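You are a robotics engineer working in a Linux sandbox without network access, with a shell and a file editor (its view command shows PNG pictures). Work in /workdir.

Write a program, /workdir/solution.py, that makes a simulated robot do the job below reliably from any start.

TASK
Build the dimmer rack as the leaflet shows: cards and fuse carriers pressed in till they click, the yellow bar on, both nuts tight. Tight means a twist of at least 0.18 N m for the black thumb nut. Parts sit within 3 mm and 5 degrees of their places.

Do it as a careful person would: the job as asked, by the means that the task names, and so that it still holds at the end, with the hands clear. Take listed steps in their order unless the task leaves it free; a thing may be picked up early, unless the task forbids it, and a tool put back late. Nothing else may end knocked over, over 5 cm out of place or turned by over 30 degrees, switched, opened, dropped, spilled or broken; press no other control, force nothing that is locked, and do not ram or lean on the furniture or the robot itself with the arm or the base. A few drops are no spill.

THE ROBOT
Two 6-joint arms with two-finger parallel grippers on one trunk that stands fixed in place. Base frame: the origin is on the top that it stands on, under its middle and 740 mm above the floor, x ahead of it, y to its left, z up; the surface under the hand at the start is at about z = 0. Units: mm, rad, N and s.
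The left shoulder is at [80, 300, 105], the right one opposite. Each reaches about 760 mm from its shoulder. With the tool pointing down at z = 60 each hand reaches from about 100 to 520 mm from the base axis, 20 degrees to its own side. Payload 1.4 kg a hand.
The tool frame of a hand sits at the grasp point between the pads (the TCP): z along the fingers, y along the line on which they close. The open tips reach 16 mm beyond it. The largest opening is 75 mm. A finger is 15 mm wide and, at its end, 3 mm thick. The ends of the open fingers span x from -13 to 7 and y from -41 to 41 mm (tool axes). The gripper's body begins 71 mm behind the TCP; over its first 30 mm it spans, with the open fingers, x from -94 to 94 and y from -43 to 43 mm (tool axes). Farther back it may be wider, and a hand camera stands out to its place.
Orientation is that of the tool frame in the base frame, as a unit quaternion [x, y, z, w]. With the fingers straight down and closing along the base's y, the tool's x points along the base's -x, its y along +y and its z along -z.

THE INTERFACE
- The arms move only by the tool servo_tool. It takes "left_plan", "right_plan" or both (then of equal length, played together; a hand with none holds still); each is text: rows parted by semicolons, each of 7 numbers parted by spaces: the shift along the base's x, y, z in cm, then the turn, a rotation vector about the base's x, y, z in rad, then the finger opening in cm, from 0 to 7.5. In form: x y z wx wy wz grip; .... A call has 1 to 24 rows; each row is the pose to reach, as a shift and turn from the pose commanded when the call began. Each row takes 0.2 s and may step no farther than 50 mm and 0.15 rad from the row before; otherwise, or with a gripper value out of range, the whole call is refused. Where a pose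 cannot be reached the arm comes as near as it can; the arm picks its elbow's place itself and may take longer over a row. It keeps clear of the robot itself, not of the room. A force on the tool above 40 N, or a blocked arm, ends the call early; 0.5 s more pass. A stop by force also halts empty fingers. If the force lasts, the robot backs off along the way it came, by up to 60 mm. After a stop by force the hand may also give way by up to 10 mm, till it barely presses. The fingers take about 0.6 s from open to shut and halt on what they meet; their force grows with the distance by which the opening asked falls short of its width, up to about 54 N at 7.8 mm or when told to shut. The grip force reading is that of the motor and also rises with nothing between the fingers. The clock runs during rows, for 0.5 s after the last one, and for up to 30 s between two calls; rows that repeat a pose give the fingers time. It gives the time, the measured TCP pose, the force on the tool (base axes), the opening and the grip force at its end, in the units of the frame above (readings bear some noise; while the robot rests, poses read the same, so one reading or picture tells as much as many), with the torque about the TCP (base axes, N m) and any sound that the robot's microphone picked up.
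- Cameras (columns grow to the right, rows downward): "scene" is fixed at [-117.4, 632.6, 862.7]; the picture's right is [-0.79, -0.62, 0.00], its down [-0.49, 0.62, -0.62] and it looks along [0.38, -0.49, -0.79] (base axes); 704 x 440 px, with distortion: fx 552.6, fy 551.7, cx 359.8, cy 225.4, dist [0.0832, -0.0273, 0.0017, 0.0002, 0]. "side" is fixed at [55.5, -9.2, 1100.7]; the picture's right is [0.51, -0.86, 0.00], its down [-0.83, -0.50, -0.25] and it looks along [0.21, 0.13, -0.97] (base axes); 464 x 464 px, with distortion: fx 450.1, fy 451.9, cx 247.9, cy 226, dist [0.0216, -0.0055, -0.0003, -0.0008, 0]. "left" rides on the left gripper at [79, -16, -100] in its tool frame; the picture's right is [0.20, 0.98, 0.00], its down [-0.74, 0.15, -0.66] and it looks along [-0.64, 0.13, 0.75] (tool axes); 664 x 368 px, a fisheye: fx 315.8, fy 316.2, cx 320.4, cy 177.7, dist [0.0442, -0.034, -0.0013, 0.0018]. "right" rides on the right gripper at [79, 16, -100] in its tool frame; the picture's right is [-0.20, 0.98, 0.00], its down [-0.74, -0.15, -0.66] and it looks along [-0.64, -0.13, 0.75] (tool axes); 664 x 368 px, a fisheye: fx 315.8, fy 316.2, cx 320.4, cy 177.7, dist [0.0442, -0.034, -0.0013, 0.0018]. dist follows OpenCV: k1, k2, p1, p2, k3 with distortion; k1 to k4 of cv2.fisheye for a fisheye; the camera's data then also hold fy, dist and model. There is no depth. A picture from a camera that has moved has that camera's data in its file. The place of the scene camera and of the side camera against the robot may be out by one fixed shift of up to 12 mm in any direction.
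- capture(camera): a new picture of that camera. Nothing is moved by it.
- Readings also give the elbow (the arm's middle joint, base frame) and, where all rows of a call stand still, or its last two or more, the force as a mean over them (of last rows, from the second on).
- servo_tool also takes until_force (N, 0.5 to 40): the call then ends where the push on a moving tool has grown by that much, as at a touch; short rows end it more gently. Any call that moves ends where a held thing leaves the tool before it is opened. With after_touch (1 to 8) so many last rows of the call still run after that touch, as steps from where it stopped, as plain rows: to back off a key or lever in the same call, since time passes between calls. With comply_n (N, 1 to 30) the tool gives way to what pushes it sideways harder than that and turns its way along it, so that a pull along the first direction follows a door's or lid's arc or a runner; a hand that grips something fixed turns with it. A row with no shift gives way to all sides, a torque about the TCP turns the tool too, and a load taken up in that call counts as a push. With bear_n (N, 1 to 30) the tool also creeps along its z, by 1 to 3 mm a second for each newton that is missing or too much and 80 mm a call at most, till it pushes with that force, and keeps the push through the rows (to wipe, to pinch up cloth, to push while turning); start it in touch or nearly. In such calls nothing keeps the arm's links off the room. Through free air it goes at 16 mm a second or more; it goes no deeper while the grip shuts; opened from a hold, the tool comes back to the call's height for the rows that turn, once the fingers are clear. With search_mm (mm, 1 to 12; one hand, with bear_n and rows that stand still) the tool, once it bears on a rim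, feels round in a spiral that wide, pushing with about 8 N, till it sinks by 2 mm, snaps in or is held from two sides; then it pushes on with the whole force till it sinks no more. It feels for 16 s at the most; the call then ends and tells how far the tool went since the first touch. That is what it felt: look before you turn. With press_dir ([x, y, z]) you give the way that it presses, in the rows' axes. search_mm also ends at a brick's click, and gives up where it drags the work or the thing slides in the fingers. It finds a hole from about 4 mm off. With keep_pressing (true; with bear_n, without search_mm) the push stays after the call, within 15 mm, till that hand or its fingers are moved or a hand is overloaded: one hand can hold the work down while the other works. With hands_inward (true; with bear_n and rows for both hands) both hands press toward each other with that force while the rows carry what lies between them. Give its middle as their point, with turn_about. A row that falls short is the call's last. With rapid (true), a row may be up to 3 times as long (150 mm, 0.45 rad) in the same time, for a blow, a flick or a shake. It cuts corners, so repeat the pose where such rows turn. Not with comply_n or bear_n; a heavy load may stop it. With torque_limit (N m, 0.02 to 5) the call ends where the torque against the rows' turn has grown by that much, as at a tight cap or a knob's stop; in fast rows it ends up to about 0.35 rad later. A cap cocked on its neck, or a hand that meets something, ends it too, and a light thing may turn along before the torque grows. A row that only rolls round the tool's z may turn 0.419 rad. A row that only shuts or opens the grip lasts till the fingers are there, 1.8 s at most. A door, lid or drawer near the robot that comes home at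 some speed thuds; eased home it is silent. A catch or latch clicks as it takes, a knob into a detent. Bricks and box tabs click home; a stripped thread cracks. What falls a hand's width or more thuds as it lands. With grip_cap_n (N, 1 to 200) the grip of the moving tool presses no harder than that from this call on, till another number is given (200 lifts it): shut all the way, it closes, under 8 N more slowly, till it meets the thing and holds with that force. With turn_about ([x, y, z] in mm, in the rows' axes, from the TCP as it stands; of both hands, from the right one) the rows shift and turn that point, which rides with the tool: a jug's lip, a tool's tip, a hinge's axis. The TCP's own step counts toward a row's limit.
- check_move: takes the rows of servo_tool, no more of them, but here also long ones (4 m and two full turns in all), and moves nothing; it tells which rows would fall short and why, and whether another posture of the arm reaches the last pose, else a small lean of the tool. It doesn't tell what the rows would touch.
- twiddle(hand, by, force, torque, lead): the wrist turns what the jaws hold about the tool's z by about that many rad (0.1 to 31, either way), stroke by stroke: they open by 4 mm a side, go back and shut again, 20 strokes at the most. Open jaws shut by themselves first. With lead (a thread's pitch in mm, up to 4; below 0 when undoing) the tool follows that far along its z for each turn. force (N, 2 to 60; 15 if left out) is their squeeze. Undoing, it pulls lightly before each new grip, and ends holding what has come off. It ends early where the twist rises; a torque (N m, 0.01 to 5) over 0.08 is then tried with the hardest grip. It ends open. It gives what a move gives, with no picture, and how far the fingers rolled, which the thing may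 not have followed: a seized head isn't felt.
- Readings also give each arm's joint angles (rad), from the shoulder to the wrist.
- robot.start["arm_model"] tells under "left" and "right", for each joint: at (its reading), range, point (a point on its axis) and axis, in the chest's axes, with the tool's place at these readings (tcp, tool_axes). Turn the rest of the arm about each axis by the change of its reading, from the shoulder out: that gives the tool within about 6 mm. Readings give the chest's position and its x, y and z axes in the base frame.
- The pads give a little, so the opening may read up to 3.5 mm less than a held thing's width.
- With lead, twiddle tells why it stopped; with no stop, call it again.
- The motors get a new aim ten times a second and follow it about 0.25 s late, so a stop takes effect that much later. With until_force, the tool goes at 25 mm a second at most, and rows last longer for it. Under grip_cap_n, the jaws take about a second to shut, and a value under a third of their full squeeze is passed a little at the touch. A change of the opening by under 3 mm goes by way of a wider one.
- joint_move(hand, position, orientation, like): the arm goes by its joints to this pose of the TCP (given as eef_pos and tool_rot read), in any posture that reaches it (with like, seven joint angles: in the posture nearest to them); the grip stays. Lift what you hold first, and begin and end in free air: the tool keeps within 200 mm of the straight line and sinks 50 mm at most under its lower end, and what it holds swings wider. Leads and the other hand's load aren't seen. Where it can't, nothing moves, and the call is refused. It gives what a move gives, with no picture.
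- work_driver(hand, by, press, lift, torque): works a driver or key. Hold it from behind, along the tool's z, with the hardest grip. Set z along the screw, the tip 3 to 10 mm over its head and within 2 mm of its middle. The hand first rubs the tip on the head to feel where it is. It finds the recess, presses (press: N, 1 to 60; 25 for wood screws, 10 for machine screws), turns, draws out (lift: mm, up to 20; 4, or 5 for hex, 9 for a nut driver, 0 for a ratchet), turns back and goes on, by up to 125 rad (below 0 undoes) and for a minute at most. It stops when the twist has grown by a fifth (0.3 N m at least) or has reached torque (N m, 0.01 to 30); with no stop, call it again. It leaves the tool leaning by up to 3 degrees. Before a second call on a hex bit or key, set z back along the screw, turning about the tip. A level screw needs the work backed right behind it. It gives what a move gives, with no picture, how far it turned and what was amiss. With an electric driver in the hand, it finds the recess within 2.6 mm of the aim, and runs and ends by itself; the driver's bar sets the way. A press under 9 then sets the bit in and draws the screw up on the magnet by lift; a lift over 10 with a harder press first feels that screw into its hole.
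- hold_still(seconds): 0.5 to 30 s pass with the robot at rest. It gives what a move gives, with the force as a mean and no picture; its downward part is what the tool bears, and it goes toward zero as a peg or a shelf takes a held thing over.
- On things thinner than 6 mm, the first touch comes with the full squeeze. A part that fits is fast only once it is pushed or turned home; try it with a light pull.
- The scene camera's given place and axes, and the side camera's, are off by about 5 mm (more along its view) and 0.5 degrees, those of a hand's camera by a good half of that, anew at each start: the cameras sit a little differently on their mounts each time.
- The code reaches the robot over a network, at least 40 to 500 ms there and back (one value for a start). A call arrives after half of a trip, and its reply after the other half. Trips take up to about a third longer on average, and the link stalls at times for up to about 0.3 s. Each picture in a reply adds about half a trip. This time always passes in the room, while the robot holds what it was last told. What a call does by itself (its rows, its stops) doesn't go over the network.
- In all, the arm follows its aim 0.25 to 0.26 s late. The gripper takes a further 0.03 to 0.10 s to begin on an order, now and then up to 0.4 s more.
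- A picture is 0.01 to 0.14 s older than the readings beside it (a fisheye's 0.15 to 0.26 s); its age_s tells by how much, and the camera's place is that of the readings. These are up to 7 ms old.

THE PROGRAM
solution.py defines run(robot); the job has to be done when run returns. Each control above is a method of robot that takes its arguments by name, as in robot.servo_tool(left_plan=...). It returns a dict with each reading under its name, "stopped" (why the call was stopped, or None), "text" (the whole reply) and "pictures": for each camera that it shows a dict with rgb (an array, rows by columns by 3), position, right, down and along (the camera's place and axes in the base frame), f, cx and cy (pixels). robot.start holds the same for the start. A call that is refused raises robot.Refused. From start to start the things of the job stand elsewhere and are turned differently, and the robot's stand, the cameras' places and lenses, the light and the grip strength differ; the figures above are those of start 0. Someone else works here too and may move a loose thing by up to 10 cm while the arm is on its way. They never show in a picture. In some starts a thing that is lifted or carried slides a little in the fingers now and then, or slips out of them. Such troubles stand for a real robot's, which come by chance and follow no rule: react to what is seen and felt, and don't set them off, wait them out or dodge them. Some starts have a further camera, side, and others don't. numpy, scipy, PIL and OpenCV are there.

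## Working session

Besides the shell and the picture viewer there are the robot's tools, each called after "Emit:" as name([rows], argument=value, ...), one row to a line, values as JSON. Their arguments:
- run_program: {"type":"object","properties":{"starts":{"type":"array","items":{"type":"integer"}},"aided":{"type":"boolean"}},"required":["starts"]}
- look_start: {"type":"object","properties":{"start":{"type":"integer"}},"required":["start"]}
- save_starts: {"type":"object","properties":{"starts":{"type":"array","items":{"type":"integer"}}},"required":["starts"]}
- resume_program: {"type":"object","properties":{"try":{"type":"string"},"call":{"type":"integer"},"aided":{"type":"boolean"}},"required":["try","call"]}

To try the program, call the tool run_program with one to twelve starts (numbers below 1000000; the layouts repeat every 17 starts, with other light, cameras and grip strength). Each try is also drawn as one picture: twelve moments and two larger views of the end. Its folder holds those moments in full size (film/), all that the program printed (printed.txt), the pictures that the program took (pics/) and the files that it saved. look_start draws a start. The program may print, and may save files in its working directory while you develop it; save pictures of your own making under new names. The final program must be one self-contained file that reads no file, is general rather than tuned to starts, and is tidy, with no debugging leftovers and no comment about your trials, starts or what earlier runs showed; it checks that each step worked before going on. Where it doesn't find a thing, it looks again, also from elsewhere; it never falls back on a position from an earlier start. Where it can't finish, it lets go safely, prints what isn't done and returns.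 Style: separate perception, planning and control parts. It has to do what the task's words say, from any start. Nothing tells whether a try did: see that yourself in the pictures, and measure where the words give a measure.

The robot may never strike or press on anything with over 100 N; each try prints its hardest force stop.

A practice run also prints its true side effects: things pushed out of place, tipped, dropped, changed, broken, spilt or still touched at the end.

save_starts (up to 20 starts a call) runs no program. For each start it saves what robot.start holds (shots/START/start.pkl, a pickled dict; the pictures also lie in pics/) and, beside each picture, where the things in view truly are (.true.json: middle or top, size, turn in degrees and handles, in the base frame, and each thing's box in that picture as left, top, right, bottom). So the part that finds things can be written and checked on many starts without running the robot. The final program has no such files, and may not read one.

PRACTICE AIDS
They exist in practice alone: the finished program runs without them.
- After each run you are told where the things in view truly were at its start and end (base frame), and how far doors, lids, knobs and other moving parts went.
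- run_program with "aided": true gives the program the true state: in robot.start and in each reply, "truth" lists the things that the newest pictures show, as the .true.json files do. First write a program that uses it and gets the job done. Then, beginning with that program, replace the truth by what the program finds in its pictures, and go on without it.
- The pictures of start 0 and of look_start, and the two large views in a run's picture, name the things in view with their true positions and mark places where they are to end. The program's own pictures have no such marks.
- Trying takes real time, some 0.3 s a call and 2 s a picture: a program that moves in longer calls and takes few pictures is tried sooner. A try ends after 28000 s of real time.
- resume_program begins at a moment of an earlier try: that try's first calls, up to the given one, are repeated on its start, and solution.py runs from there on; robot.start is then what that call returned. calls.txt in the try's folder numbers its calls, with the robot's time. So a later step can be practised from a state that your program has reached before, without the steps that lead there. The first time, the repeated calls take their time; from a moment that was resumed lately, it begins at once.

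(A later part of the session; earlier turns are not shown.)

```bash
cd /workdir; wc -l src/*.py dev/*.py; ls runs | tail -20; nproc; free -g
```

```text
   172 src/a_base.py
   248 src/b_shapes.py
   266 src/c_view.py
   162 src/d_calib.py
   176 src/d_find.py
   165 src/e_scene.py
   135 src/f_plan.py
   274 src/f_plan2.py
   148 src/g_control.py
   166 src/h_job.py
   135 src/i_handle.py
   193 src/j_fit.py
   100 src/k_job.py
    84 dev/ba.py
    16 dev/build.py
    30 dev/ex1.py
    24 dev/ex2.py
    16 dev/ex3.py
     8 dev/ex4.py
    15 dev/ex5.py
    26 dev/ex6.py
    27 dev/exlib.py
    66 dev/explore_common.py
    19 dev/fake.py
    28 dev/findtest.py
    35 dev/gauge.py
    21 dev/geo.py
    34 dev/geofit.py
    77 dev/hooks.py
    23 dev/kfit.py
    22 dev/layouts.py
     7 dev/load.py
    30 dev/mos.py
    41 dev/mosaic.py
    16 dev/partdata.py
    15 dev/plot.py
    18 dev/point.py
    29 dev/replay.py
    10 dev/sheet.py
    39 dev/train.py
    20 dev/x_nut.py
  3136 total
017_start2
017_start7
017_start9
018_start0
018_start12
018_start2
018_start7
019_start2
020_start0
020_start1
020_start10
020_start11
020_start2
020_start3
020_start4
020_start5
020_start6
020_start7
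020_start8
020_start9
2
               total        used        free      shared  buff/cache   available
Mem:               3           0           3           0           0           3
Swap:              0           0           0
```

```bash
cd /workdir; cat src/a_base.py src/b_shapes.py
```

```text
import functools
import math

import cv2
import numpy as np
from scipy import ndimage
from scipy.sparse.csgraph import dijkstra
from scipy.spatial import ConvexHull
from scipy.spatial.transform import Rotation

# =====================================================================================
# Geometry helpers (mm, rad; poses are 4 x 4 matrices)
# =====================================================================================

EX, EY, EZ = np.eye(3)
ORIGIN = np.eye(4)
HANDS = ("left", "right")


def other_hand(hand):
    return "right" if hand == "left" else "left"


def unit(v):
    v = np.asarray(v, float)
    return v / np.maximum(np.linalg.norm(v, axis=-1, keepdims=True), 1e-12)


def rot(vector):
    return Rotation.from_rotvec(np.asarray(vector, float)).as_matrix()


def rotvec(matrix):
    return Rotation.from_matrix(matrix).as_rotvec()


def pose(R=np.eye(3), p=(0.0, 0.0, 0.0)):
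    R, p = np.asarray(R, float), np.asarray(p, float)
    T = np.zeros(np.broadcast_shapes(R.shape[:-2], p.shape[:-1]) + (4, 4))
    T[..., :3, :3], T[..., :3, 3], T[..., 3, 3] = R, p, 1.0
    return T


def shift(x=0.0, y=0.0, z=0.0):
    return pose(p=(x, y, z))


def spin(axis, angle):
    return pose(rot(np.multiply.outer(angle, axis)))


def inv(T):
    R = np.swapaxes(T[..., :3, :3], -1, -2)
    return pose(R, -(R @ T[..., :3, 3:])[..., 0])


def apply(T, points):
    """Points (n x 3) moved by a pose, or by each of a stack of poses."""
    points = np.asarray(points, float)
    if points.ndim == 1:
        return T[..., :3, :3] @ points + T[..., :3, 3]
    return points @ np.swapaxes(T[..., :3, :3], -1, -2) + T[..., None, :3, 3]


def moved(T, by):
    """The pose shifted along the axes that it is given in."""
    return pose(T[..., :3, :3], T[..., :3, 3] + by)


def small(step):
    """The pose for a shift and a rotation vector, given as six numbers."""
    step = np.asarray(step, float)
    return pose(rot(step[..., 3:].reshape(-1, 3)).reshape(step.shape[:-1] + (3, 3)), step[..., :3])


def six(T):
    return np.concatenate([T[..., :3, 3], rotvec(T[..., :3, :3].reshape(-1, 3, 3)).reshape(T.shape[:-2] + (3,))], -1)


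def frame(z, y_hint):
    """Axes with the given z and a y as near to the hint as can be."""
    z = unit(z)
    x = unit(np.cross(y_hint, z))
    return np.stack([x, np.cross(z, x), np.broadcast_to(z, x.shape)], axis=-1)


def gap_between(A, B):
    """Distance and angle between two poses."""
    cosine = ((A[..., :3, :3] * B[..., :3, :3]).sum(axis=(-1, -2)) - 1) / 2
    return np.linalg.norm(A[..., :3, 3] - B[..., :3, 3], axis=-1), np.arccos(np.clip(cosine, -1, 1))


def blend(A, B, share):
    turn = rotvec(B[:3, :3] @ A[:3, :3].T)
    share = np.asarray(share, float)
    return pose(rot(np.multiply.outer(share, turn)) @ A[:3, :3],
                A[:3, 3] + np.multiply.outer(share, B[:3, 3] - A[:3, 3]))


# =====================================================================================
# Arm kinematics. Both arms use one convention: yaw, three pitches, wrist yaw, roll.
# =====================================================================================

ARM_BASE = {"left": np.array([60.0, 300.0, 105.0]), "right": np.array([60.0, -300.0, 105.0])}
SHOULDER_OUT, UPPER_ARM, FOREARM, WRIST_LINK = 20.0, 264.0, (245.0, 60.0), 74.0
WRIST_TO_TCP = np.array([44.0, 0.0, 166.3])
TOOL_AT_ZERO = np.array([[0.0, 0.0, 1.0], [0.0, 1.0, 0.0], [-1.0, 0.0, 0.0]])
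JOINT_LOW = np.array([-2.5, -1.5359, -1.5359, -1.5359, -1.5359, -2.0595])
JOINT_HIGH = np.array([2.5, 2.0595, 1.4835, 1.5359, 1.5359, 2.0595])


def axis_turn(axis, angle):
    c, s = np.cos(angle), np.sin(angle)
    i, j = (axis + 1) % 3, (axis + 2) % 3
    R = np.zeros(np.shape(angle) + (3, 3))
    R[..., axis, axis], R[..., i, i], R[..., j, j], R[..., i, j], R[..., j, i] = 1.0, c, c, -s, s
    return R


def arm_chain(hand, q):
    """Shoulder, elbow, forearm end and wrist points, the joint axes and the tool's pose."""
    q = np.asarray(q, float)
    R1 = axis_turn(2, q[..., 0])
    R2 = R1 @ axis_turn(1, q[..., 1])
    R3 = R2 @ axis_turn(1, q[..., 2])
    R4 = R3 @ axis_turn(1, q[..., 3])
    R5 = R4 @ axis_turn(2, q[..., 4])
    tool = R5 @ axis_turn(0, q[..., 5]) @ TOOL_AT_ZERO
    shoulder = ARM_BASE[hand] + SHOULDER_OUT * R1[..., 0]
    elbow = shoulder + UPPER_ARM * R2[..., 2]
    fore = elbow + FOREARM[0] * R3[..., 0] + FOREARM[1] * R3[..., 2]
    wrist = fore + WRIST_LINK * R4[..., 0]
    points = np.stack([shoulder, elbow, fore, wrist], axis=-2)
    axes = np.stack([R1[..., 2], R1[..., 1], R1[..., 1], R1[..., 1], R4[..., 2], R5[..., 0]], axis=-2)
    return points, axes, pose(tool, wrist + tool @ WRIST_TO_TCP)


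def forward(hand, q):
    return arm_chain(hand, q)[2]


def inverse(hand, T):
    """Joint angles for tool poses, and their least distance from a joint's end (below 0: out of reach)."""
    R = T[..., :3, :3]
    wrist = T[..., :3, 3] - R @ WRIST_TO_TCP - ARM_BASE[hand]
    yaw = np.arctan2(wrist[..., 1], wrist[..., 0])
    M = axis_turn(2, -yaw) @ R @ TOOL_AT_ZERO.T
    wrist_yaw = np.arcsin(np.clip(M[..., 1, 0], -1, 1))
    pitch = np.arctan2(-M[..., 2, 0], M[..., 0, 0])
    pitch = np.where(pitch < -2.0, pitch + 2 * math.pi, pitch)
    roll = np.arctan2(-M[..., 1, 2], M[..., 1, 1])
    out = np.hypot(wrist[..., 0], wrist[..., 1]) - SHOULDER_OUT - WRIST_LINK * np.cos(pitch)
    up = wrist[..., 2] + WRIST_LINK * np.sin(pitch)
    span, fore = np.hypot(out, up), math.hypot(*FOREARM)
    cosine = (span ** 2 - UPPER_ARM ** 2 - fore ** 2) / (2 * UPPER_ARM * fore)
    bend = np.arccos(np.clip(cosine, -1, 1))
    shoulder = np.arctan2(out, up) - np.arctan2(fore * np.sin(bend), UPPER_ARM + fore * np.cos(bend))
    elbow = bend - math.atan2(FOREARM[0], FOREARM[1])
    q = np.stack([yaw, shoulder, elbow, pitch - shoulder - elbow, wrist_yaw, roll], axis=-1)
    margin = np.minimum(q - JOINT_LOW, JOINT_HIGH - q).min(axis=-1)
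    return q, np.minimum(margin, np.where(cosine > 0.9, 3.0 * (0.96 - cosine), 1.0))


def gravity_torques(hand, q):
    """The torques (N m) with which the arm's own weight loads its joints."""
    points, axes, tool = arm_chain(hand, q)
    shoulder, elbow, fore, wrist = np.moveaxis(points, -2, 0)
    weights = [(11.8, (shoulder + elbow) / 2), (9.8, (elbow + fore) / 2), (3.9, fore), (3.9, wrist),
               (7.8, apply(tool, (30.0, 0.0, -100.0)))]
    levers = [sum(weight * (at - pivot) for weight, at in weights[first:]) for pivot, first in
              zip((shoulder, shoulder, elbow, fore, wrist, wrist), (0, 0, 1, 3, 4, 4))]
    return (np.cross(np.stack(levers, axis=-2), -EZ) * axes).sum(axis=-1) / 1000


# =====================================================================================
# Shapes of the kit, the bench and the robot, as unions of convex solids.
# The world frame lies on the bench under the middle of the kitting board, x ahead, z up.
# =====================================================================================

BOARD, MAT, GREY, BLACK, BLUE, RED, GREEN, PCB, YELLOW, GOLD, ORANGE, PINK, METAL, HOLE, ANY = range(15)


class Solid:
    """A convex solid. Its corners give its faces and edges; the top face may have a colour of its own."""

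    def __init__(self, corners, colour, top=None, round_=False, traced=True):
        self.corners, self.traced = np.asarray(corners, float), traced
        planes = ConvexHull(self.corners).equations
        self.planes = planes[np.sort(np.unique(planes.round(4) + 0.0, axis=0, return_index=True)[1])]
        self.on_face = np.abs(self.corners @ self.planes[:, :3].T + self.planes[:, 3]).T < 1e-3
        self.colours = np.where(self.planes[:, 2] > 0.99, colour if top is None else top, colour)
        self.edges = []
        for i, j in zip(*np.where(np.triu(self.on_face.astype(int) @ self.on_face.T, 1) == 2)):
            a, b = self.corners[self.on_face[i] & self.on_face[j]]
            smooth = round_ and self.planes[i, :3] @ self.planes[j, :3] > 0.8
            self.edges.append((a, b, self.planes[i, :3], self.planes[j, :3], smooth))

    def surface(self, step, rng):
        """Points spread over the faces: place, normal, colour and the area that each stands for."""
        rows = []
        for plane, on, colour in zip(self.planes, self.on_face, self.colours):
            corners = self.corners[on]
            along = max((corners[k] - corners[k - 1] for k in range(len(corners))), key=np.linalg.norm)
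            along = min((b - a for a, b, n1, n2, _ in self.edges if max(n1 @ plane[:3], n2 @ plane[:3]) > 0.999),
                        key=lambda edge: -abs(unit(edge) @ along))
            axes = frame(plane[:3], along)
            flat = corners @ axes
            low, size = flat.min(axis=0), np.ptp(flat, axis=0)
            counts = np.maximum(np.round(size[:2] / step), 1).astype(int)
            grid = (np.stack(np.meshgrid(*map(np.arange, counts)), -1).reshape(-1, 2)
                    + rng.uniform(0.15, 0.85, (counts.prod(), 2)))
            points = (low + np.c_[grid * size[:2] / counts, np.zeros(len(grid))]) @ axes.T
            inside = (points @ self.planes[:, :3].T + self.planes[:, 3]).max(axis=1) < 1e-2
            rows += [(*p, *plane[:3], colour, size[0] * size[1] / len(grid)) for p in points[inside]]
        return rows


def box(x, y, z, colour, **more):
    return Solid([(a, b, c) for a in x for b in y for c in z], colour, **more)


def cylinder(x, y, radius, z, colour, sides=16, **more):
    angles = np.arange(sides) * 2 * math.pi / sides
    radius *= 2 / (1 + math.cos(math.pi / sides))
    return Solid([(x + radius * math.cos(a), y + radius * math.sin(a), c) for a in angles for c in z],
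                 colour, round_=True, **more)


class Body:
    """A rigid thing: its solids, points along its edges, and rays and distances against it."""

    def __init__(self, solids, edge_step=4.0):
        self.solids = solids
        self.planes = np.concatenate([s.planes for s in solids]).astype(np.float32)
        self.colours = np.concatenate([s.colours for s in solids])
        self.first = np.cumsum([0] + [len(s.planes) for s in solids])
        self.low = np.array([s.corners.min(axis=0) for s in solids])
        self.high = np.array([s.corners.max(axis=0) for s in solids])
        self.corners = np.concatenate([s.corners for s in solids])
        self.middle = (self.low.min(axis=0) + self.high.max(axis=0)) / 2
        self.radius = np.linalg.norm(self.corners - self.middle, axis=1).max()
        rows = np.zeros((0, 13))
        for a, b, n1, n2, smooth in (edge for s in solids if s.traced for edge in s.edges):
            count = max(int(round(np.linalg.norm(b - a) / edge_step)), 1)
            points = a + np.outer((np.arange(count) + 0.5) / count, b - a)
            rows = np.r_[rows, np.c_[points, np.tile(np.r_[unit(b - a), n1, n2, smooth], (count, 1))]]
        rows = rows[self.distance(rows[:, :3] + 0.2 * (rows[:, 6:9] + rows[:, 9:12]), 2.0) > 0]
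        self.edge, self.tangent, self.smooth = rows[:, :3], rows[:, 3:6], rows[:, 12] > 0
        self.sides = rows[:, 6:12].reshape(-1, 2, 3)

    def distance(self, points, within=60.0):
        """Signed distance of points from the body (never too large), at most the given bound."""
        flat = np.asarray(points, np.float32).reshape(-1, 3)
        best = np.full(len(flat), within, np.float32)
        if len(flat):
            x, y, z = np.ascontiguousarray(flat.T)
            low, high = self.low - within, self.high + within
            for k in np.where(((low < flat.max(axis=0)) & (high > flat.min(axis=0))).all(axis=1))[0]:
                near = np.flatnonzero((z < high[k, 2]) & (y > low[k, 1]) & (y < high[k, 1])
                                      & (x > low[k, 0]) & (x < high[k, 0]) & (z > low[k, 2]))
                planes = self.planes[self.first[k]:self.first[k + 1]]
                outside = planes[:, :3] @ flat[near].T + planes[:, 3:]
                if len(planes) == 6:
                    depth = np.linalg.norm(np.maximum(outside, 0), axis=0) + np.minimum(outside.max(axis=0), 0)
                else:
                    depth = outside.max(axis=0)
                best[near] = np.minimum(best[near], depth)
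        return best.reshape(np.shape(points)[:-1])

    def cast(self, origin, rays):
        """How far unit rays from one point go till they meet the body, and which face they meet."""
        depth, face = np.full(len(rays), np.inf), np.zeros(len(rays), int)
        rays = np.asarray(rays, np.float32)
        to_solid = (self.low + self.high) / 2 - origin
        spare = (to_solid ** 2).sum(axis=1) - ((self.high - self.low) ** 2).sum(axis=1) / 4
        aimed = to_solid.astype(np.float32) @ rays.T > np.where(spare > 0, np.sqrt(abs(spare)), -np.inf)[:, None]
        for k in np.where(aimed.any(axis=1))[0]:
            near = np.flatnonzero(aimed[k])
            planes = self.planes[self.first[k]:self.first[k + 1]]
            slope = planes[:, :3] @ rays[near].T + 1e-12
            reach = -(planes[:, :3] @ origin + planes[:, 3])[:, None] / slope
            entry = np.where(slope < 0, reach, -np.inf)
            enters = entry.max(axis=0)
            hit = (enters > 0) & (enters < np.where(slope > 0, reach, np.inf).min(axis=0)) & (enters < depth[near])
            depth[near[hit]], face[near[hit]] = enters[hit], self.first[k] + entry[:, hit].argmax(axis=0)
        return depth, face


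class Skin:
    """Points on the outside of a body, and the area that each shows when seen from each of many sides."""

    def __init__(self, body, step, keep=None):
        rng = np.random.default_rng(0)
        rows = np.array([row for solid in body.solids for row in solid.surface(step, rng)])
        rows = rows[body.distance(rows[:, :3] + 0.3 * rows[:, 3:6], 2.0) > 0]
        rows = np.float32(rows if keep is None else rows[keep(rows[:, :3], rows[:, 3:6], rows[:, 7])])
        self.points, self.normals, self.colours = rows[:, :3], rows[:, 3:6], rows[:, 6].astype(np.int32)
        height, around = np.linspace(-0.995, 0.995, 200), np.arange(200) * 2.39996
        self.sides = np.c_[np.sqrt(1 - height ** 2)[:, None] * np.c_[np.cos(around), np.sin(around)], height]
        eyes = body.middle + 2000 * self.sides
        self.middle, self.areas = body.middle, rows[:, 7] * np.array(
            [body.cast(eye, unit(self.points + 0.3 * self.normals - eye))[0]
             > np.linalg.norm(self.points - eye, axis=1) - 2 for eye in eyes])


SLOT_X, SLOT_Y, SEAT_Z = -24.0, (60.0, 30.0, 0.0, -30.0, -60.0), 22.0
RACK_TOP, GUIDE_TOP = 102.5, 100.0
STUDS, STUD_TOP = ((-68.0, 104.5), (-68.0, -104.5)), 123.0
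SOCKETS, SOCKET_TOP = ((-112.0, 50.0), (-112.0, 0.0), (-112.0, -50.0)), 52.0
BOARD_TOP = 8.0
HANDLE, HANDLE_HALF = np.array([10.0, 0.0, 90.0]), np.array([21.7, 5.6, 10.0])


def fixture_solids():
    """The kitting board with its holders, and the rack's case on it."""
    solids = [box((-150, 150), (-380, 380), (0, BOARD_TOP), BLACK, top=BOARD),
              box((-132, 32), (-120, 120), (BOARD_TOP, 19), GREY),
              box((-130, -80), (-100, 100), (18, 28), GREY),
              box((-80, -76), (-80, 80), (18, GUIDE_TOP), GREY, top=METAL),
              box((28, 32), (-80, 80), (18, GUIDE_TOP), GREY, top=METAL),
              box((-76, 28), (-80, 80), (18, 20), PCB, traced=False)]
    for side in (1, -1):
        solids.append(box((-80, 32), (79.5 * side, 120 * side), (18, RACK_TOP), GREY))
        for x in ((-139, -112), (13, 39)):
            solids.append(box(x, (101 * side, 127 * side), (BOARD_TOP, 14), GREY, traced=False))
    solids += [cylinder(x, y, 2.8, (RACK_TOP, STUD_TOP), METAL, sides=12) for x, y in STUDS]
    solids += [cylinder(x, y, 10.2, (28, SOCKET_TOP), BLACK) for x, y in SOCKETS]
    solids += [box(x, (y + side * 4, y + side * 8), (20, GUIDE_TOP), METAL)
               for y in SLOT_Y for side in (1, -1) for x in ((-76, -70.5), (22.5, 28))]
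    solids += [box((x - 6, x + 6), (y - 6.6, y + 6.6), (BOARD_TOP, 44), GREY)
               for y in (310, 250, 190, -190, -250) for x in (45, -55)]
    solids += [box((-134, -106), (y - 4, y + 4), (BOARD_TOP, 22), GREY, traced=False) for y in (182, 322)]
    solids += [cylinder(-115, y, 11, (BOARD_TOP, 32), PINK) for y in (-265, -305, -345)]
    solids += [cylinder(-115, y, 2.5, (BOARD_TOP, 20), GREY, sides=8, traced=False) for y in (-165, -220)]
    return solids


def card_solids(colour, *components):
    """A card upright: x along its plate, y out of its solder side, z up from the end of its connector."""
    return [box((-50, 50), (-0.9, 0.9), (8, 78), PCB),
            box((-36, 12), (-1.2, 1.2), (0, 8), GOLD),
            box((-56, 56), (-13, 13), (78, 80), colour),
            box(*zip(HANDLE - HANDLE_HALF, HANDLE + HANDLE_HALF), colour),
            *(box(x, (-height, -0.9), z, tint, traced=False) for x, z, height, tint in components)]


FIXTURE = Body(fixture_solids(), edge_step=6.0)
ROOM = Body([box((-425, 425), (-600, 600), (-200, 0), MAT, traced=False),
             box((425, 900), (-1200, 1200), (-200, 1500), ANY, traced=False),
             box((-1200, 900), (-1200, -600), (-200, 1500), ANY, traced=False),
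             box((-425, 425), (610, 1400), (-200, 120), ANY, traced=False),
             box((130, 425), (610, 1400), (0, 280), ANY, traced=False)])
LEAFLET = Body([Solid([(x, y, z) for y in (-210, 210) for x, z in ((-96, 0), (96, 0), (96, 265))],
                      ANY, traced=False)])
SHAPES = {
    "power card": Body(card_solids(RED, ((-34, -2), (30, 58), 12.5, BLUE), ((6, 32), (38, 50), 12, BLACK))),
    "control card": Body(card_solids(GREEN, ((-36, 36), (22, 62), 4, ANY))),
    "triac card": Body(card_solids(BLUE, ((-31, -9), (39, 61), 11, ORANGE), ((-30, -10), (22, 30), 9, YELLOW),
                                   ((7, 33), (35, 60), 11, BLACK))),
    "fuse carrier": Body([cylinder(0, 0, 7.8, (22, 39.9), BLACK), cylinder(0, 0, 6.4, (39.9, 40), ORANGE),
                          cylinder(0, 0, 3.15, (5.5, 22), METAL, sides=12),
                          cylinder(0, 0, 3.15, (0, 5.5), ANY, sides=12, traced=False)], edge_step=2.5),
    "nut": Body([cylinder(0, 0, 12.8, (5, 14.95), BLACK, sides=20), cylinder(0, 0, 7, (0.05, 5), BLACK, sides=12),
                 cylinder(0, 0, 3.3, (0, 15), HOLE, sides=12)], edge_step=2.5),
    "bar": Body([box((-7, 7), (-118, 118), (0, 10), YELLOW)]
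                + [cylinder(0, y, 3.5, (-0.05, 10.05), HOLE, sides=12) for _, y in STUDS]),
}
CARDS, ROUND = ("power card", "control card", "triac card"), ("fuse carrier", "nut")
KIT = {"control card": 1, "power card": 1, "triac card": 3, "bar": 1, "fuse carrier": 3, "nut": 2}

# The gripper in the tool's axes. A finger by levels: z, back, front and thickness.
FULL_OPENING, TIP, REACH, PAD_Z = 75.0, 13.0, 14.0, 9.0
FINGER_LEVELS = np.array([(TIP, -6.5, 6.5, 2.0), (-15, -28.5, 7.8, 6.3), (-44, -54, 9.5, 18), (-66, -92, 13, 30)])
LEFT_MOUNT = pose(frame((-0.643, 0.133, 0.7541), (-0.7385, 0.153, -0.6567)), (79.0, -16.3, -100.4))
MOUNT = {"left": LEFT_MOUNT, "right": np.diag([1, -1, 1, 1.0]) @ LEFT_MOUNT @ np.diag([-1, 1, 1, 1.0])}


def finger_solids(side, out=0.0, grow=0.0, colour=ANY):
    return [Solid([(x, (y + out) * side, z + grow * (z == TIP)) for z, back, front, thick in FINGER_LEVELS[k:k + 2]
                   for x in (back - grow, front + grow) for y in (-grow, thick + grow)], colour, traced=k == 0)
            for k in range(3)]


@functools.cache
def gripper_balls(hand, opening):
    """Balls (x, y, z, radius) that fill the gripper of a hand, or of either one."""
    balls, z = [], REACH - 1.5
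    while z > -62:
        back, front, thick = (np.interp(-z, -FINGER_LEVELS[:, 0], FINGER_LEVELS[:, k]) for k in (1, 2, 3))
        radius = max(thick / 2 + 0.3, 1.5)
        count = int(math.ceil((front - back - 2 * radius) / (1.3 * radius + 3))) + 1
        balls += [(x, side * (opening / 2 + radius), z, radius)
                  for x in np.linspace(back + radius, front - radius, count) for side in (1, -1)]
        z -= 0.8 * radius + 3
    y = MOUNT[hand][1, 3] if hand else 0.0
    balls += [(x, b, -76, 17) for x in (-78, -56, -33, -10) for b in (-33, -11, 11, 33)]
    balls += [(-44, 0, c, 34) for c in (-108, -138, -168)] + [(x, y / 2, -112, 13) for x in (0, 20, 40, 60)]
    return np.array(balls + [(82, y + b, -110, 20) for b in (-7, 7)])


FINGERS = {side: Body(finger_solids(side, grow=0.7)) for side in (1, -1)}
OPEN_FINGERS = Body([s for side in (1, -1) for s in finger_solids(side, FULL_OPENING / 2, colour=BLACK)], 1.5)
PALM = Body([box((-92, 14), (-47, 47), (-90, -58), ANY), box((-78, -10), (-34, 34), (-200, -90), ANY)])
CAMERA_ARM = Body([box((-10, 66), (-20, 20), (-122, -102), ANY), box((62, 100), (-40, 40), (-128, -92), ANY)])
LINKS = [Body([box((-45, 45), (-42, 42), (-42, length + 42), ANY)])
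         for length in (UPPER_ARM, math.hypot(*FOREARM), WRIST_LINK, 45.0)]
STAND = Body([cylinder(0, 0, 48, (0, 80), ANY, sides=10), box((-160, 32), (-32, 32), (80, 900), ANY)]
             + [solid for x, y, _ in ARM_BASE.values() for solid in (
                 box((x - 38, x + 38), (y - 102, y + 102), (0, 6), ANY), cylinder(x, y, 42, (0, 135), ANY, sides=10))])


def gripper_things(tool, gap):
    return [(PALM, tool)] + [(FINGERS[side], tool @ shift(y=side * gap / 2)) for side in (1, -1)]


def link_ends(hand, q):
    """Both ends of each link of the arm, the pitch axis, and the tool's pose."""
    points, axes, tool = arm_chain(hand, q)
    motor = points[..., 3:, :] + 45.0 * axes[..., 4:5, :]
    return points, np.concatenate([points[..., 1:, :], motor], axis=-2), axes[..., 1, :], tool
```

```bash
cd /workdir; cat src/f_plan.py src/f_plan2.py
```

```text
# =====================================================================================
# Planning, part 1: clearance, paths and places to look from
# =====================================================================================

TRAVEL_MARGIN = 18.0
REST = np.array([0.0, -0.62, -0.3, 1.3, 0.0, 0.0])
JOINT_COST = np.array([1.0, 1.0, 0.8, 0.5, 0.5, 0.4])
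LINK_BALLS = np.array([(0, 0.62, 42), (0, 0.8, 42), (0, 1.0, 50), (1, 0.2, 46), (1, 0.4, 42), (1, 0.6, 42), (1, 0.8, 42),
                       (1, 1.0, 48), (2, 0.5, 42), (2, 1.0, 38), (3, 1.0, 42)])


def ball_clearance(centres, radii, obstacles, within):
    """The least distance of each row of balls from the obstacles, at most the given bound."""
    best = np.full(len(centres), within, np.float32)
    for group in (radii < 6, radii >= 6):
        if group.any() and len(centres):
            points, size = np.float32(centres[:, group]), np.float32(radii[group])
            reach = within + size.max()
            low, high = points.min(axis=1) - reach, points.max(axis=1) + reach
            for body, T in obstacles:
                middle = apply(T, body.middle)
                near = np.flatnonzero(np.linalg.norm(middle - np.clip(middle, low, high), axis=1) < body.radius)
                if len(near):
                    local = (points[near] - np.float32(T[:3, 3])) @ np.float32(T[:3, :3])
                    best[near] = np.minimum(best[near], (body.distance(local, reach) - size).min(axis=1))
    return best


def arm_clearance(model, q, balls, obstacles, within=30.0):
    """The same for an arm at some joint readings, with balls that ride on its tool."""
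    starts, ends, _, tool = link_ends(model.hand, q + model.bend(q))
    link, share = LINK_BALLS[:, 0].astype(int), LINK_BALLS[:, 1:2]
    centres = np.concatenate([apply(tool, balls[:, :3]), starts[:, link] * (1 - share) + ends[:, link] * share], 1)
    return ball_clearance(apply(model.base, centres), np.r_[balls[:, 3], LINK_BALLS[:, 2]], obstacles, within)


def joint_line(a, b, step=0.035):
    return np.linspace(a, b, int(np.linalg.norm((b - a) * JOINT_COST) / step) + 2)


def plan_path(model, start, goal, balls, obstacles, rng):
    """Joint readings along a way that keeps clear; near its ends it may be as tight as they are."""
    ends = np.array([start, goal])
    end_room, end_tools = arm_clearance(model, ends, balls, obstacles), model.tool(ends)

    def is_free(a, b):
        line = joint_line(a, b)
        away = [np.add(*np.multiply(gap_between(model.tool(line), T), [[1], [80]])) for T in end_tools]
        needed = np.minimum(TRAVEL_MARGIN, np.min([room - 1.5 + 0.12 * d for room, d in zip(end_room, away)], 0))
        return (arm_clearance(model, line, balls, obstacles, TRAVEL_MARGIN + 1) >= needed).all()

    nodes, known = ends, {}
    for count in (0, 60, 150, 300):
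        share = np.clip(rng.uniform(-0.4, 1.4, (count, 1)), 0, 1)
        more = start + share * (goal - start) + rng.uniform(0.1, 1.2, (count, 1)) * (
            rng.normal(0, 0.25, (count, 6)) / JOINT_COST + (0, -0.4, -0.15, 0, 0, 0))
        more = np.clip(more, JOINT_LOW + 0.08, JOINT_HIGH - 0.08)
        more = more[(abs(more[:, 4]) < WRIST_LIMIT) & (model.joints(model.tool(more))[1] > 0.02)] if count else more
        if len(more):
            nodes = np.r_[nodes, more[arm_clearance(model, more, balls, obstacles) > TRAVEL_MARGIN]]
        for _ in range(80):
            lengths = np.linalg.norm((nodes[:, None] - nodes) * JOINT_COST, axis=2) + 0.1
            for (i, j), free in known.items():
                lengths[i, j] = lengths[j, i] = lengths[i, j] * free
            total, before = dijkstra(lengths, indices=1, return_predecessors=True)
            if not np.isfinite(total[0]):
                break
            route = [0]
            while route[-1] != 1:
                route.append(before[route[-1]])
            for i, j in zip(route, route[1:]):
                if (i, j) not in known:
                    known[i, j] = is_free(nodes[i], nodes[j])
                if not known[i, j]:
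                    break
            else:
                return nodes[route]
    return None


class Sight:
    """Points that are to be seen, and how well the views so far pin each of them down."""

    def __init__(self, points, distance, normals=None):
        self.points, self.distance, self.normals = np.asarray(points, float), distance, normals
        self.information = np.tile(np.eye(3) / 4, (len(self.points), 1, 1))

    def quality(self, cameras, lens, free_cells):
        """How well each camera would show each point if nothing but its own fingers were in the way."""
        seen = apply(inv(cameras), self.points)
        pixels, span = lens.project(seen), np.linalg.norm(seen, axis=-1)
        column, row = np.moveaxis(np.clip(pixels // 2, 0, np.array(free_cells.shape[::-1]) - 1).astype(int), -1, 0)
        rays = (self.points - cameras[:, None, :3, 3]) / span[..., None]
        facing = np.clip(-1.5 * (rays * (EZ if self.normals is None else self.normals)).sum(axis=-1), 0, 1)
        return free_cells[row, column] * facing * np.minimum(self.distance / span, 1.15) ** 2, rays, span

    def unhidden(self, camera, rays, span, things):
        return cast(things, camera[:3, 3], rays)[0] > span - 3

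    def gain(self, quality, rays):
        doubt = np.linalg.inv(self.information)
        across = np.trace(doubt, axis1=1, axis2=2) - np.einsum("...pi,pij,...pj->...p", rays, doubt, rays)
        return np.log1p(quality * across).mean(axis=-1)

    def note(self, camera, lens, free_cells, things):
        quality, rays, span = (a[0] for a in self.quality(camera[None], lens, free_cells))
        quality = quality * self.unhidden(camera, rays, span, things)
        self.information += quality[:, None, None] * (np.eye(3) - rays[:, :, None] * rays[:, None])


def plan_views(model, now, sight, lens, free_cells, balls, obstacles, things, rng):
    """Joint readings from which the camera adds most to the sight, the best first, with their gains."""
    count = 5000
    doubt = np.trace(np.linalg.inv(sight.information), axis1=1, axis2=2)
    aims = sight.points[rng.choice(len(doubt), count, p=doubt / doubt.sum())]
    rays = unit(rng.normal(0, 1, (count, 3)) * (1, 1, 0.5) - 1.1 * EZ)
    clear = lens.cell_rays[(free_cells > 0.9) & (lens.cell_rays[..., 2] > 0.85)]
    turns = frame(rays, rng.normal(0, 1, (count, 3))) @ np.swapaxes(frame(rng.choice(clear, count), EY), 1, 2)
    cameras = pose(turns, aims - rays * sight.distance * rng.uniform(0.85, 1.5, (count, 1)))
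    q, margin = model.joints(cameras @ inv(model.mount))
    usable = np.flatnonzero((margin > 0.07) & (abs(q[:, 0]) < 1.7) & (rays[:, 2] < -0.1))[:500]
    q, cameras = q[usable], cameras[usable]
    if not len(q):
        return []
    free = np.flatnonzero(arm_clearance(model, q, balls, obstacles, TRAVEL_MARGIN + 1) > TRAVEL_MARGIN)
    q, cameras = q[free], cameras[free]
    quality, rays, span = sight.quality(cameras, lens, free_cells)
    handy = 1 / (1 + 0.08 * np.linalg.norm((q - now) * JOINT_COST, axis=1))
    ranked = []
    for k in np.argsort(-sight.gain(quality, rays) * handy)[:20]:
        gain = sight.gain(quality[k] * sight.unhidden(cameras[k], rays[k], span[k], things), rays[k])
        ranked.append((gain * handy[k], q[k]))
    return sorted(ranked, key=lambda pair: -pair[0])


# =====================================================================================
# Planning, part 2: grips, and ways to change the grip on the way to a part's place
# =====================================================================================

BACK_OFF, FINGER_PLAY, LIFT, NUT_WIDTH, STROKE_STEP = 45.0, 16.0, 40.0, 26.0, 0.1
HANDOVER_COST, LAY_COST, DEAD_END = 1.5, 2.0, 10.0


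def fan(low, high, step=10):
    return np.radians(np.arange(low, high + 1, step))


def backed(distances):
    return pose(p=np.multiply.outer(distances, -EZ))


def grip_sites(kind):
    """Where the fingers may close: middle, line of closing, width, way in, angles off that way,
    how far the tips pass the middle, cost, and whether the part can be fitted in this grip."""
    if kind == "fuse carrier":
        return [((0, 0, 31), EY, 16.0, -EZ, fan(0, 180, 7.5), (2, 4.5, 7), 0.0, True),
                ((0, 0, 12), EY, 7.0, -EZ, fan(60, 180, 15), (3, 5), 0.8, False)]
    if kind == "nut":
        return [((0, 0, 10), EY, NUT_WIDTH, -EZ, fan(0, 15, 7.5), (4, 6), 0.0, True),
                ((0, 0, 10), EY, NUT_WIDTH, -EZ, fan(30, 180, 15), (3, 5.5), 0.2, False)]
    if kind == "bar":
        return ([((0, y, 5), EX, 14.0, -EZ, fan(-50, 50), (0, 2.5), abs(y) / 40, True) for y in (-30, -15, 0, 15, 30)]
                + [((0, y, 5), EZ, 10.0, EX, fan(-180, 150, 30), (3,), 1.0, False) for y in (-30, 30)])
    sites = [(HANDLE + x * EX, EY, 2 * HANDLE_HALF[1], -EZ, fan(-90, 90), (2, 4, 6, 9), abs(x) / 40, True)
             for x in (-8, 0, 8)]
    sites.append((HANDLE, EX, 2 * HANDLE_HALF[0], -EZ, fan(-90, 90), (3, 6, 9), 0.6, True))
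    for side in (1, -1):
        sites += [((x, 7 * side, 79), EZ, 2.0, -side * EY, fan(-45, 45, 15), (1, 3.5), 0.6, False)
                  for x in (-42, -26, 45)]
        sites += [((43 * side, 0, z), EY, 2.0, -side * EX, fan(-60, 60, 15), (4, 10), 0.7, False)
                  for z in (20, 40, 60)]
    return sites + [((x, 0, 15), EY, 2.0, EZ, fan(-45, 45, 15), (5,), 0.9, False) for x in (24, 40)]


class Grips:
    """Grips on a kind of part: the tool's pose in the part's axes, width, cost, and fitness for the last step."""

    def __init__(self, kind, T, width, cost, fits):
        self.kind, self.T, self.width, self.cost, self.fits = kind, T, width, cost, fits
        turns = {"bar": 2, "fuse carrier": 24, "nut": 24}.get(kind, 1)
        self.symmetry = spin(EZ, np.arange(turns) * 2 * math.pi / turns)

    @classmethod
    def of(cls, kind):
        """All grips in which the gripper can come in without touching the part."""
        rows = []
        for middle, line, width, way, angles, depths, cost, fits in grip_sites(kind):
            for angle in angles:
                z = rot(line * angle) @ way
                rows += [(pose(frame(z, side * line), middle + (depth - REACH) * z), width,
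                          cost + 0.06 * (max(depths) - depth), fits and abs(angle) < 1.2)
                         for depth in depths for side in (1, -1)]
        T, width, cost, fits = (np.array(column) for column in zip(*rows))
        free = np.ones(len(T), bool)
        for value in np.unique(width):
            for play, backs in ((2.5, (-3, 0)), (FINGER_PLAY, (-3, 0, 8, 16, 30))):
                balls, tools = gripper_balls(None, value + play), T[width == value] @ backed(backs)[:, None]
                room = SHAPES[kind].distance(apply(tools, balls[:, :3])) - balls[:, 3]
                free[width == value] &= room.min(axis=(0, 2)) > 0.5
        return cls(kind, T[free], width[free], cost[free], fits[free])

    def shunning(self, bad):
        """These grips, at a higher cost for those that are like one of the given ones."""
        cost = self.cost
        for T in bad:
            distance, angle = gap_between(self.symmetry[:, None] @ self.T, T)
            cost = cost + 1.5 * (distance / 15 + angle / 0.4 < 1).any(axis=0)
        return Grips(self.kind, self.T, self.width, cost, self.fits)

    def plus(self, T, width, fits):
        """These grips and, last, one that a hand has now."""
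        return Grips(self.kind, np.r_[self.T, [T]], np.r_[self.width, width], np.r_[self.cost, 0], np.r_[self.fits, fits])


GRIPS = {kind: Grips.of(kind) for kind in SHAPES}
OUTLINES = {kind: np.r_[skins[0].points[::2], SHAPES[kind].edge[::3]] for kind, skins in SKINS.items()}


def load_balls(kind, hold):
    return np.c_[apply(hold, OUTLINES[kind]), np.zeros(len(OUTLINES[kind]))]


def strain(margin):
    """The cost of working near a joint's end."""
    return np.where(margin > 0.025, 1.5 * np.exp(-np.maximum(margin, 0) / 0.12), np.inf)


def squeeze(room):
    """The cost of working near an obstacle."""
    return np.where(room > 0.8, 2.0 * np.exp(-np.maximum(room, 0) / 3.0), np.inf)


class Choices:
    """The grips that an arm can have on a part at some poses, coming in along the fingers or from above with it.
    For each, the cheapest first: number of the grip and of the pose, the tool's pose, and the cost."""

    def __init__(self, model, grips, poses, costs, obstacles, place_costs=0.0,
                 rise=LIFT, back=BACK_OFF, play=FINGER_PLAY):
        usable = np.flatnonzero(np.isfinite(costs))
        tools = poses[:, None, None] @ grips.symmetry[:: 1 if len(poses) == 1 else 3][:, None] @ grips.T[usable]
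        place, _, grip = (index.ravel() for index in np.indices(tools.shape[:3]))
        tools, grip = tools.reshape(-1, 4, 4), usable[grip]
        balls = gripper_balls(None, 10.0)[::5]
        aloft = (tools[:, 2, :3] @ balls[:, :3].T + tools[:, 2, 3:] - balls[:, 3]).min(axis=1) > 0
        tools, grip, place = tools[aloft], grip[aloft], place[aloft]
        ways = np.concatenate([tools @ backed(np.linspace(0, back, 4))[:, None],
                               [moved(tools, rise * share * EZ) for share in (0.5, 1)]])
        cost = (costs[grip] + np.broadcast_to(place_costs, len(poses))[place]
                + strain(model.joints(ways[[0, 3, 5]])[1].min(axis=0)))
        order = np.lexsort((cost, place))
        rank = np.arange(len(order)) - np.searchsorted(place[order], place[order])
        order = order[(rank < 1200 / len(poses)) & np.isfinite(cost[order])]
        for width in np.unique(grips.width[grip[order]]):
            some, balls = order[grips.width[grip[order]] == width], gripper_balls(model.hand, width + play)
            room = np.full(len(some), 15.0)
            for way, extra in zip(ways, (0, 0, back / 25, back / 12, 0, 2)):
                live = room > 0.8
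                room[live] = np.minimum(room[live], arm_clearance(
                    model, model.joints(way[some[live]])[0], balls, obstacles, 15.0) - extra)
            cost[some] += squeeze(room)
        order = order[np.isfinite(cost[order])]
        order = order[np.argsort(cost[order])]
        self.grip, self.tool, self.cost = grip[order], tools[order], cost[order]
        self.by_grip, self.by_place = np.full(len(costs), np.inf), np.full(len(poses), np.inf)
        np.minimum.at(self.by_grip, self.grip, self.cost)
        np.minimum.at(self.by_place, place[order], self.cost)

    def tool_for(self, grip):
        return self.tool[np.argmax(self.grip == grip)]


def cheapest(costs, count):
    """The numbers of a spread of the lowest costs."""
    order = np.argsort(costs)[:min(np.isfinite(costs).sum(), 5 * count)]
    return order[np.unique((np.linspace(0, 1, count) ** 1.5 * (len(order) - 1)).astype(int))] if len(order) else order


# How far back and how much wider than the part the taker's fingers are, then the giver's.
HANDOVER_STAGES = ([(0, -1.0, 0, -1.0)] + [(back, FINGER_PLAY, 0, -1.0) for back in (0, 20, BACK_OFF)]
                   + [(0, -1.0, back, FINGER_PLAY) for back in (0, 20, BACK_OFF)])


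def crossing_grips(grips, taker, give_costs, take_costs):
    """Pairs of grips that two hands can have at once: cost, both grips, and the taker's pose from the giver's."""
    symmetry, pairs = grips.symmetry[::3] if grips.kind in ROUND else grips.symmetry, []
    for give in cheapest(give_costs, 30):
        takes = cheapest(take_costs, 24)
        relative = (inv(grips.T[give]) @ symmetry[:, None] @ grips.T[takes]).reshape(-1, 4, 4)
        takes, room = np.tile(takes, len(symmetry)), np.full(len(relative), 25.0)
        for width in np.unique(grips.width[takes]):
            for back, play, away, given in HANDOVER_STAGES:
                some, balls = (grips.width[takes] == width) & (room > 3), gripper_balls(taker, width + play)
                things = gripper_things(backed(away), grips.width[give] + given) + [(CAMERA_ARM, backed(away))]
                room[some] = np.minimum(room[some], ball_clearance(
                    apply(relative[some] @ backed(back), balls[:, :3]), balls[:, 3], things, 25.0))
        costs = give_costs[give] + take_costs[takes] + squeeze(room / 4)
        pairs += [(cost, give, take, X) for cost, take, X in zip(costs, takes, relative) if np.isfinite(cost)]
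    return sorted(pairs, key=lambda pair: pair[0])


def find_handover(models, giver, grips, give_costs, take_costs, obstacles, rng):
    """Where one hand passes a part to the other: cost, both grips and both tool poses. None if nowhere."""
    taker, options = other_hand(giver), []
    tools = models[giver].tool(rng.uniform(JOINT_LOW + 0.25, JOINT_HIGH - 0.25, (25000, 6)) * (0.7, 1, 1, 1, 0.85, 1))
    middle = (models[giver].base[:3, 3] + models[taker].base[:3, 3]) / 2 + (290, 0, 255)
    tools = tools[(abs(tools[:, :3, 3] - middle) < (120, 190, 75)).all(axis=1)]
    ends = backed((0, BACK_OFF))[:, None]
    own = strain(models[giver].joints(tools @ ends)[1].min(axis=0))
    for cost, give, take, X in crossing_grips(grips, taker, give_costs, take_costs)[:120]:
        total = cost + own + strain(models[taker].joints(tools @ X @ ends)[1].min(axis=0))
        options += [(total[k], give, take, tools[k], tools[k] @ X) for k in np.argsort(total)[:5]
                    if np.isfinite(total[k])]
    for option in sorted(options, key=lambda option: option[0])[:150]:
        _, give, take, give_tool, take_tool = option
        give_q, take_q = (models[hand].joints(T @ ends[:, 0])[0] for hand, T in ((giver, give_tool), (taker, take_tool)))
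        balls = np.r_[gripper_balls(giver, 20.0), load_balls(grips.kind, inv(grips.T[give]))]
        links = models[giver].things(give_q[0], 0.0)[4:]
        if (arm_clearance(models[giver], give_q, balls, obstacles + models[taker].things(take_q[0], 0.0)[4:]).min() > 25
                and arm_clearance(models[taker], take_q, gripper_balls(taker, 40.0), obstacles + links).min() > 25):
            return option
    return None


RESTING_TURNS = {"power card": (89,), "control card": (81.4,), "triac card": (87,),
                 "fuse carrier": (90,), "nut": (0,), "bar": (0,)}


def resting_poses(kind, obstacles, rng):
    """Poses in which a part can be laid down, with room around it and wholly on the board or on the mat."""
    body, count = SHAPES[kind], 1500
    turns = axis_turn(2, rng.uniform(0, 2 * math.pi, count)) @ axis_turn(
        0, np.radians(rng.choice(RESTING_TURNS[kind], count)))
    poses = pose(turns, rng.uniform((-260, -480, 0), (130, 480, 0), (count, 3))) @ shift(*-body.middle)
    points = apply(poses, OUTLINES[kind][::3]) * (1, 1, 0)
    level = np.ptp(np.c_[above_floor(points * (1.05, 1.02, 0)), above_floor(points * (0.95, 0.98, 0))], axis=1) == 0
    roomy = ball_clearance(points + 22 * EZ, np.zeros(points.shape[1]), obstacles, 14.0) > 12
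    return moved(poses, -above_floor(apply(poses, body.corners)).min(axis=1)[:, None] * EZ)[level & roomy][:120]


class Route:
    """How a part gets on: the hand and grip that it starts with, and what that hand does with it next
    ("fit", "lay" or "pass") at which tool pose. For a pass, the other hand's grip and tool pose."""

    def __init__(self, cost, hand, grips, grip, action, tool, take=None, take_tool=None):
        self.cost, self.hand, self.grips, self.grip = cost, hand, grips, grip
        self.action, self.tool, self.take, self.take_tool = action, tool, take, take_tool


def plan_route(models, grips, starts, place, obstacles, rng, aside):
    """The cheapest route from grips that the hands can start with (their costs) to a part's place, or only aside
    to where it can be taken up later. None if there is no route."""
    def direct(action, ends, extra):
        totals = {hand: starts[hand] + ends[hand].by_grip + extra for hand in HANDS}
        return [Route(total.min(), hand, grips, total.argmin(), action, ends[hand].tool_for(total.argmin()))
                for hand, total in totals.items() if np.isfinite(total.min())]

    def passed(ends, extra):
        found = {hand: find_handover(models, hand, grips, starts[hand], ends[other_hand(hand)].by_grip, obstacles, rng)
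                 for hand in HANDS if np.isfinite(starts[hand].min() + ends[other_hand(hand)].by_grip.min())}
        return [Route(f[0] + extra, hand, grips, f[1], "pass", f[3], f[2], f[4]) for hand, f in found.items() if f]

    def good(bound):
        return any(route.cost < bound for route in routes)

    if not any(np.isfinite(costs.min()) for costs in starts.values()):
        return None
    fits = {hand: Choices(models[hand], grips, place.T[None], np.where(grips.fits, grips.cost, np.inf), obstacles,
                          0.0, place.rise, place.back, place.play) for hand in HANDS}
    routes = [] if aside else direct("fit", fits, 0.0)
    if not aside and not good(HANDOVER_COST + 1.2):
        routes += passed(fits, HANDOVER_COST)
    stations = [] if good(LAY_COST + 2.5) else resting_poses(grips.kind, obstacles, rng)
    if len(stations):
        worth = np.full(len(stations), DEAD_END)
        for hand in HANDS:
            onward = np.minimum(fits[hand].by_grip, grips.cost + HANDOVER_COST + fits[other_hand(hand)].by_grip.min() + 1)
            worth = np.minimum(worth, Choices(models[hand], grips, stations, onward, obstacles).by_place)
        for costs in ({h: np.where(np.isfinite(starts[h]), 0, np.inf) for h in HANDS}, dict.fromkeys(HANDS, grips.cost)):
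            lays = {hand: Choices(models[hand], grips, stations, costs[hand], obstacles, worth) for hand in HANDS}
            routes += direct("lay", lays, LAY_COST)
            if good(DEAD_END):
                break
        else:
            routes += passed(lays, LAY_COST + HANDOVER_COST)
    return min(routes, key=lambda route: route.cost, default=None)


def plan_strokes(models, place, obstacles):
    """The longest turn, clockwise from above, that a hand can give a nut on its stud:
    the hand and its tool's poses along that turn, for the nut screwed home."""
    turns, heights, options = spin(EZ, -np.arange(0, 3 * math.pi, STROKE_STEP)), (0.0, place.rest + 6), []
    for hand, model in models.items():
        for lean in fan(-15, 15, 3.75):
            z = rot(lean * EY) @ -EZ
            tools = place.T @ turns @ pose(frame(z, EY), 10 * EZ + (4.5 - REACH) * z)
            q, margin = model.joints(np.array([moved(tools, height * EZ) for height in heights]))
            free = margin.min(axis=0) > 0.05
            free[free] = arm_clearance(model, q[0, free], gripper_balls(hand, NUT_WIDTH + FINGER_PLAY), obstacles) > 2
            runs = ndimage.label(free)[0]
            for run in range(1, runs.max() + 1):
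                rows = np.flatnonzero(runs == run)
                rows = rows[max(len(rows) - 32, 0) // 2:][:32]
                worth = len(rows) - 6 * abs(lean) - 2 * strain(margin[:, rows]).mean()
                options.append((worth, hand, tools[rows]))
    if not options or max(option[0] for option in options) < 5:
        raise Trouble("no hand can turn %s" % place.name)
    return max(options, key=lambda option: option[0])[1:]
```

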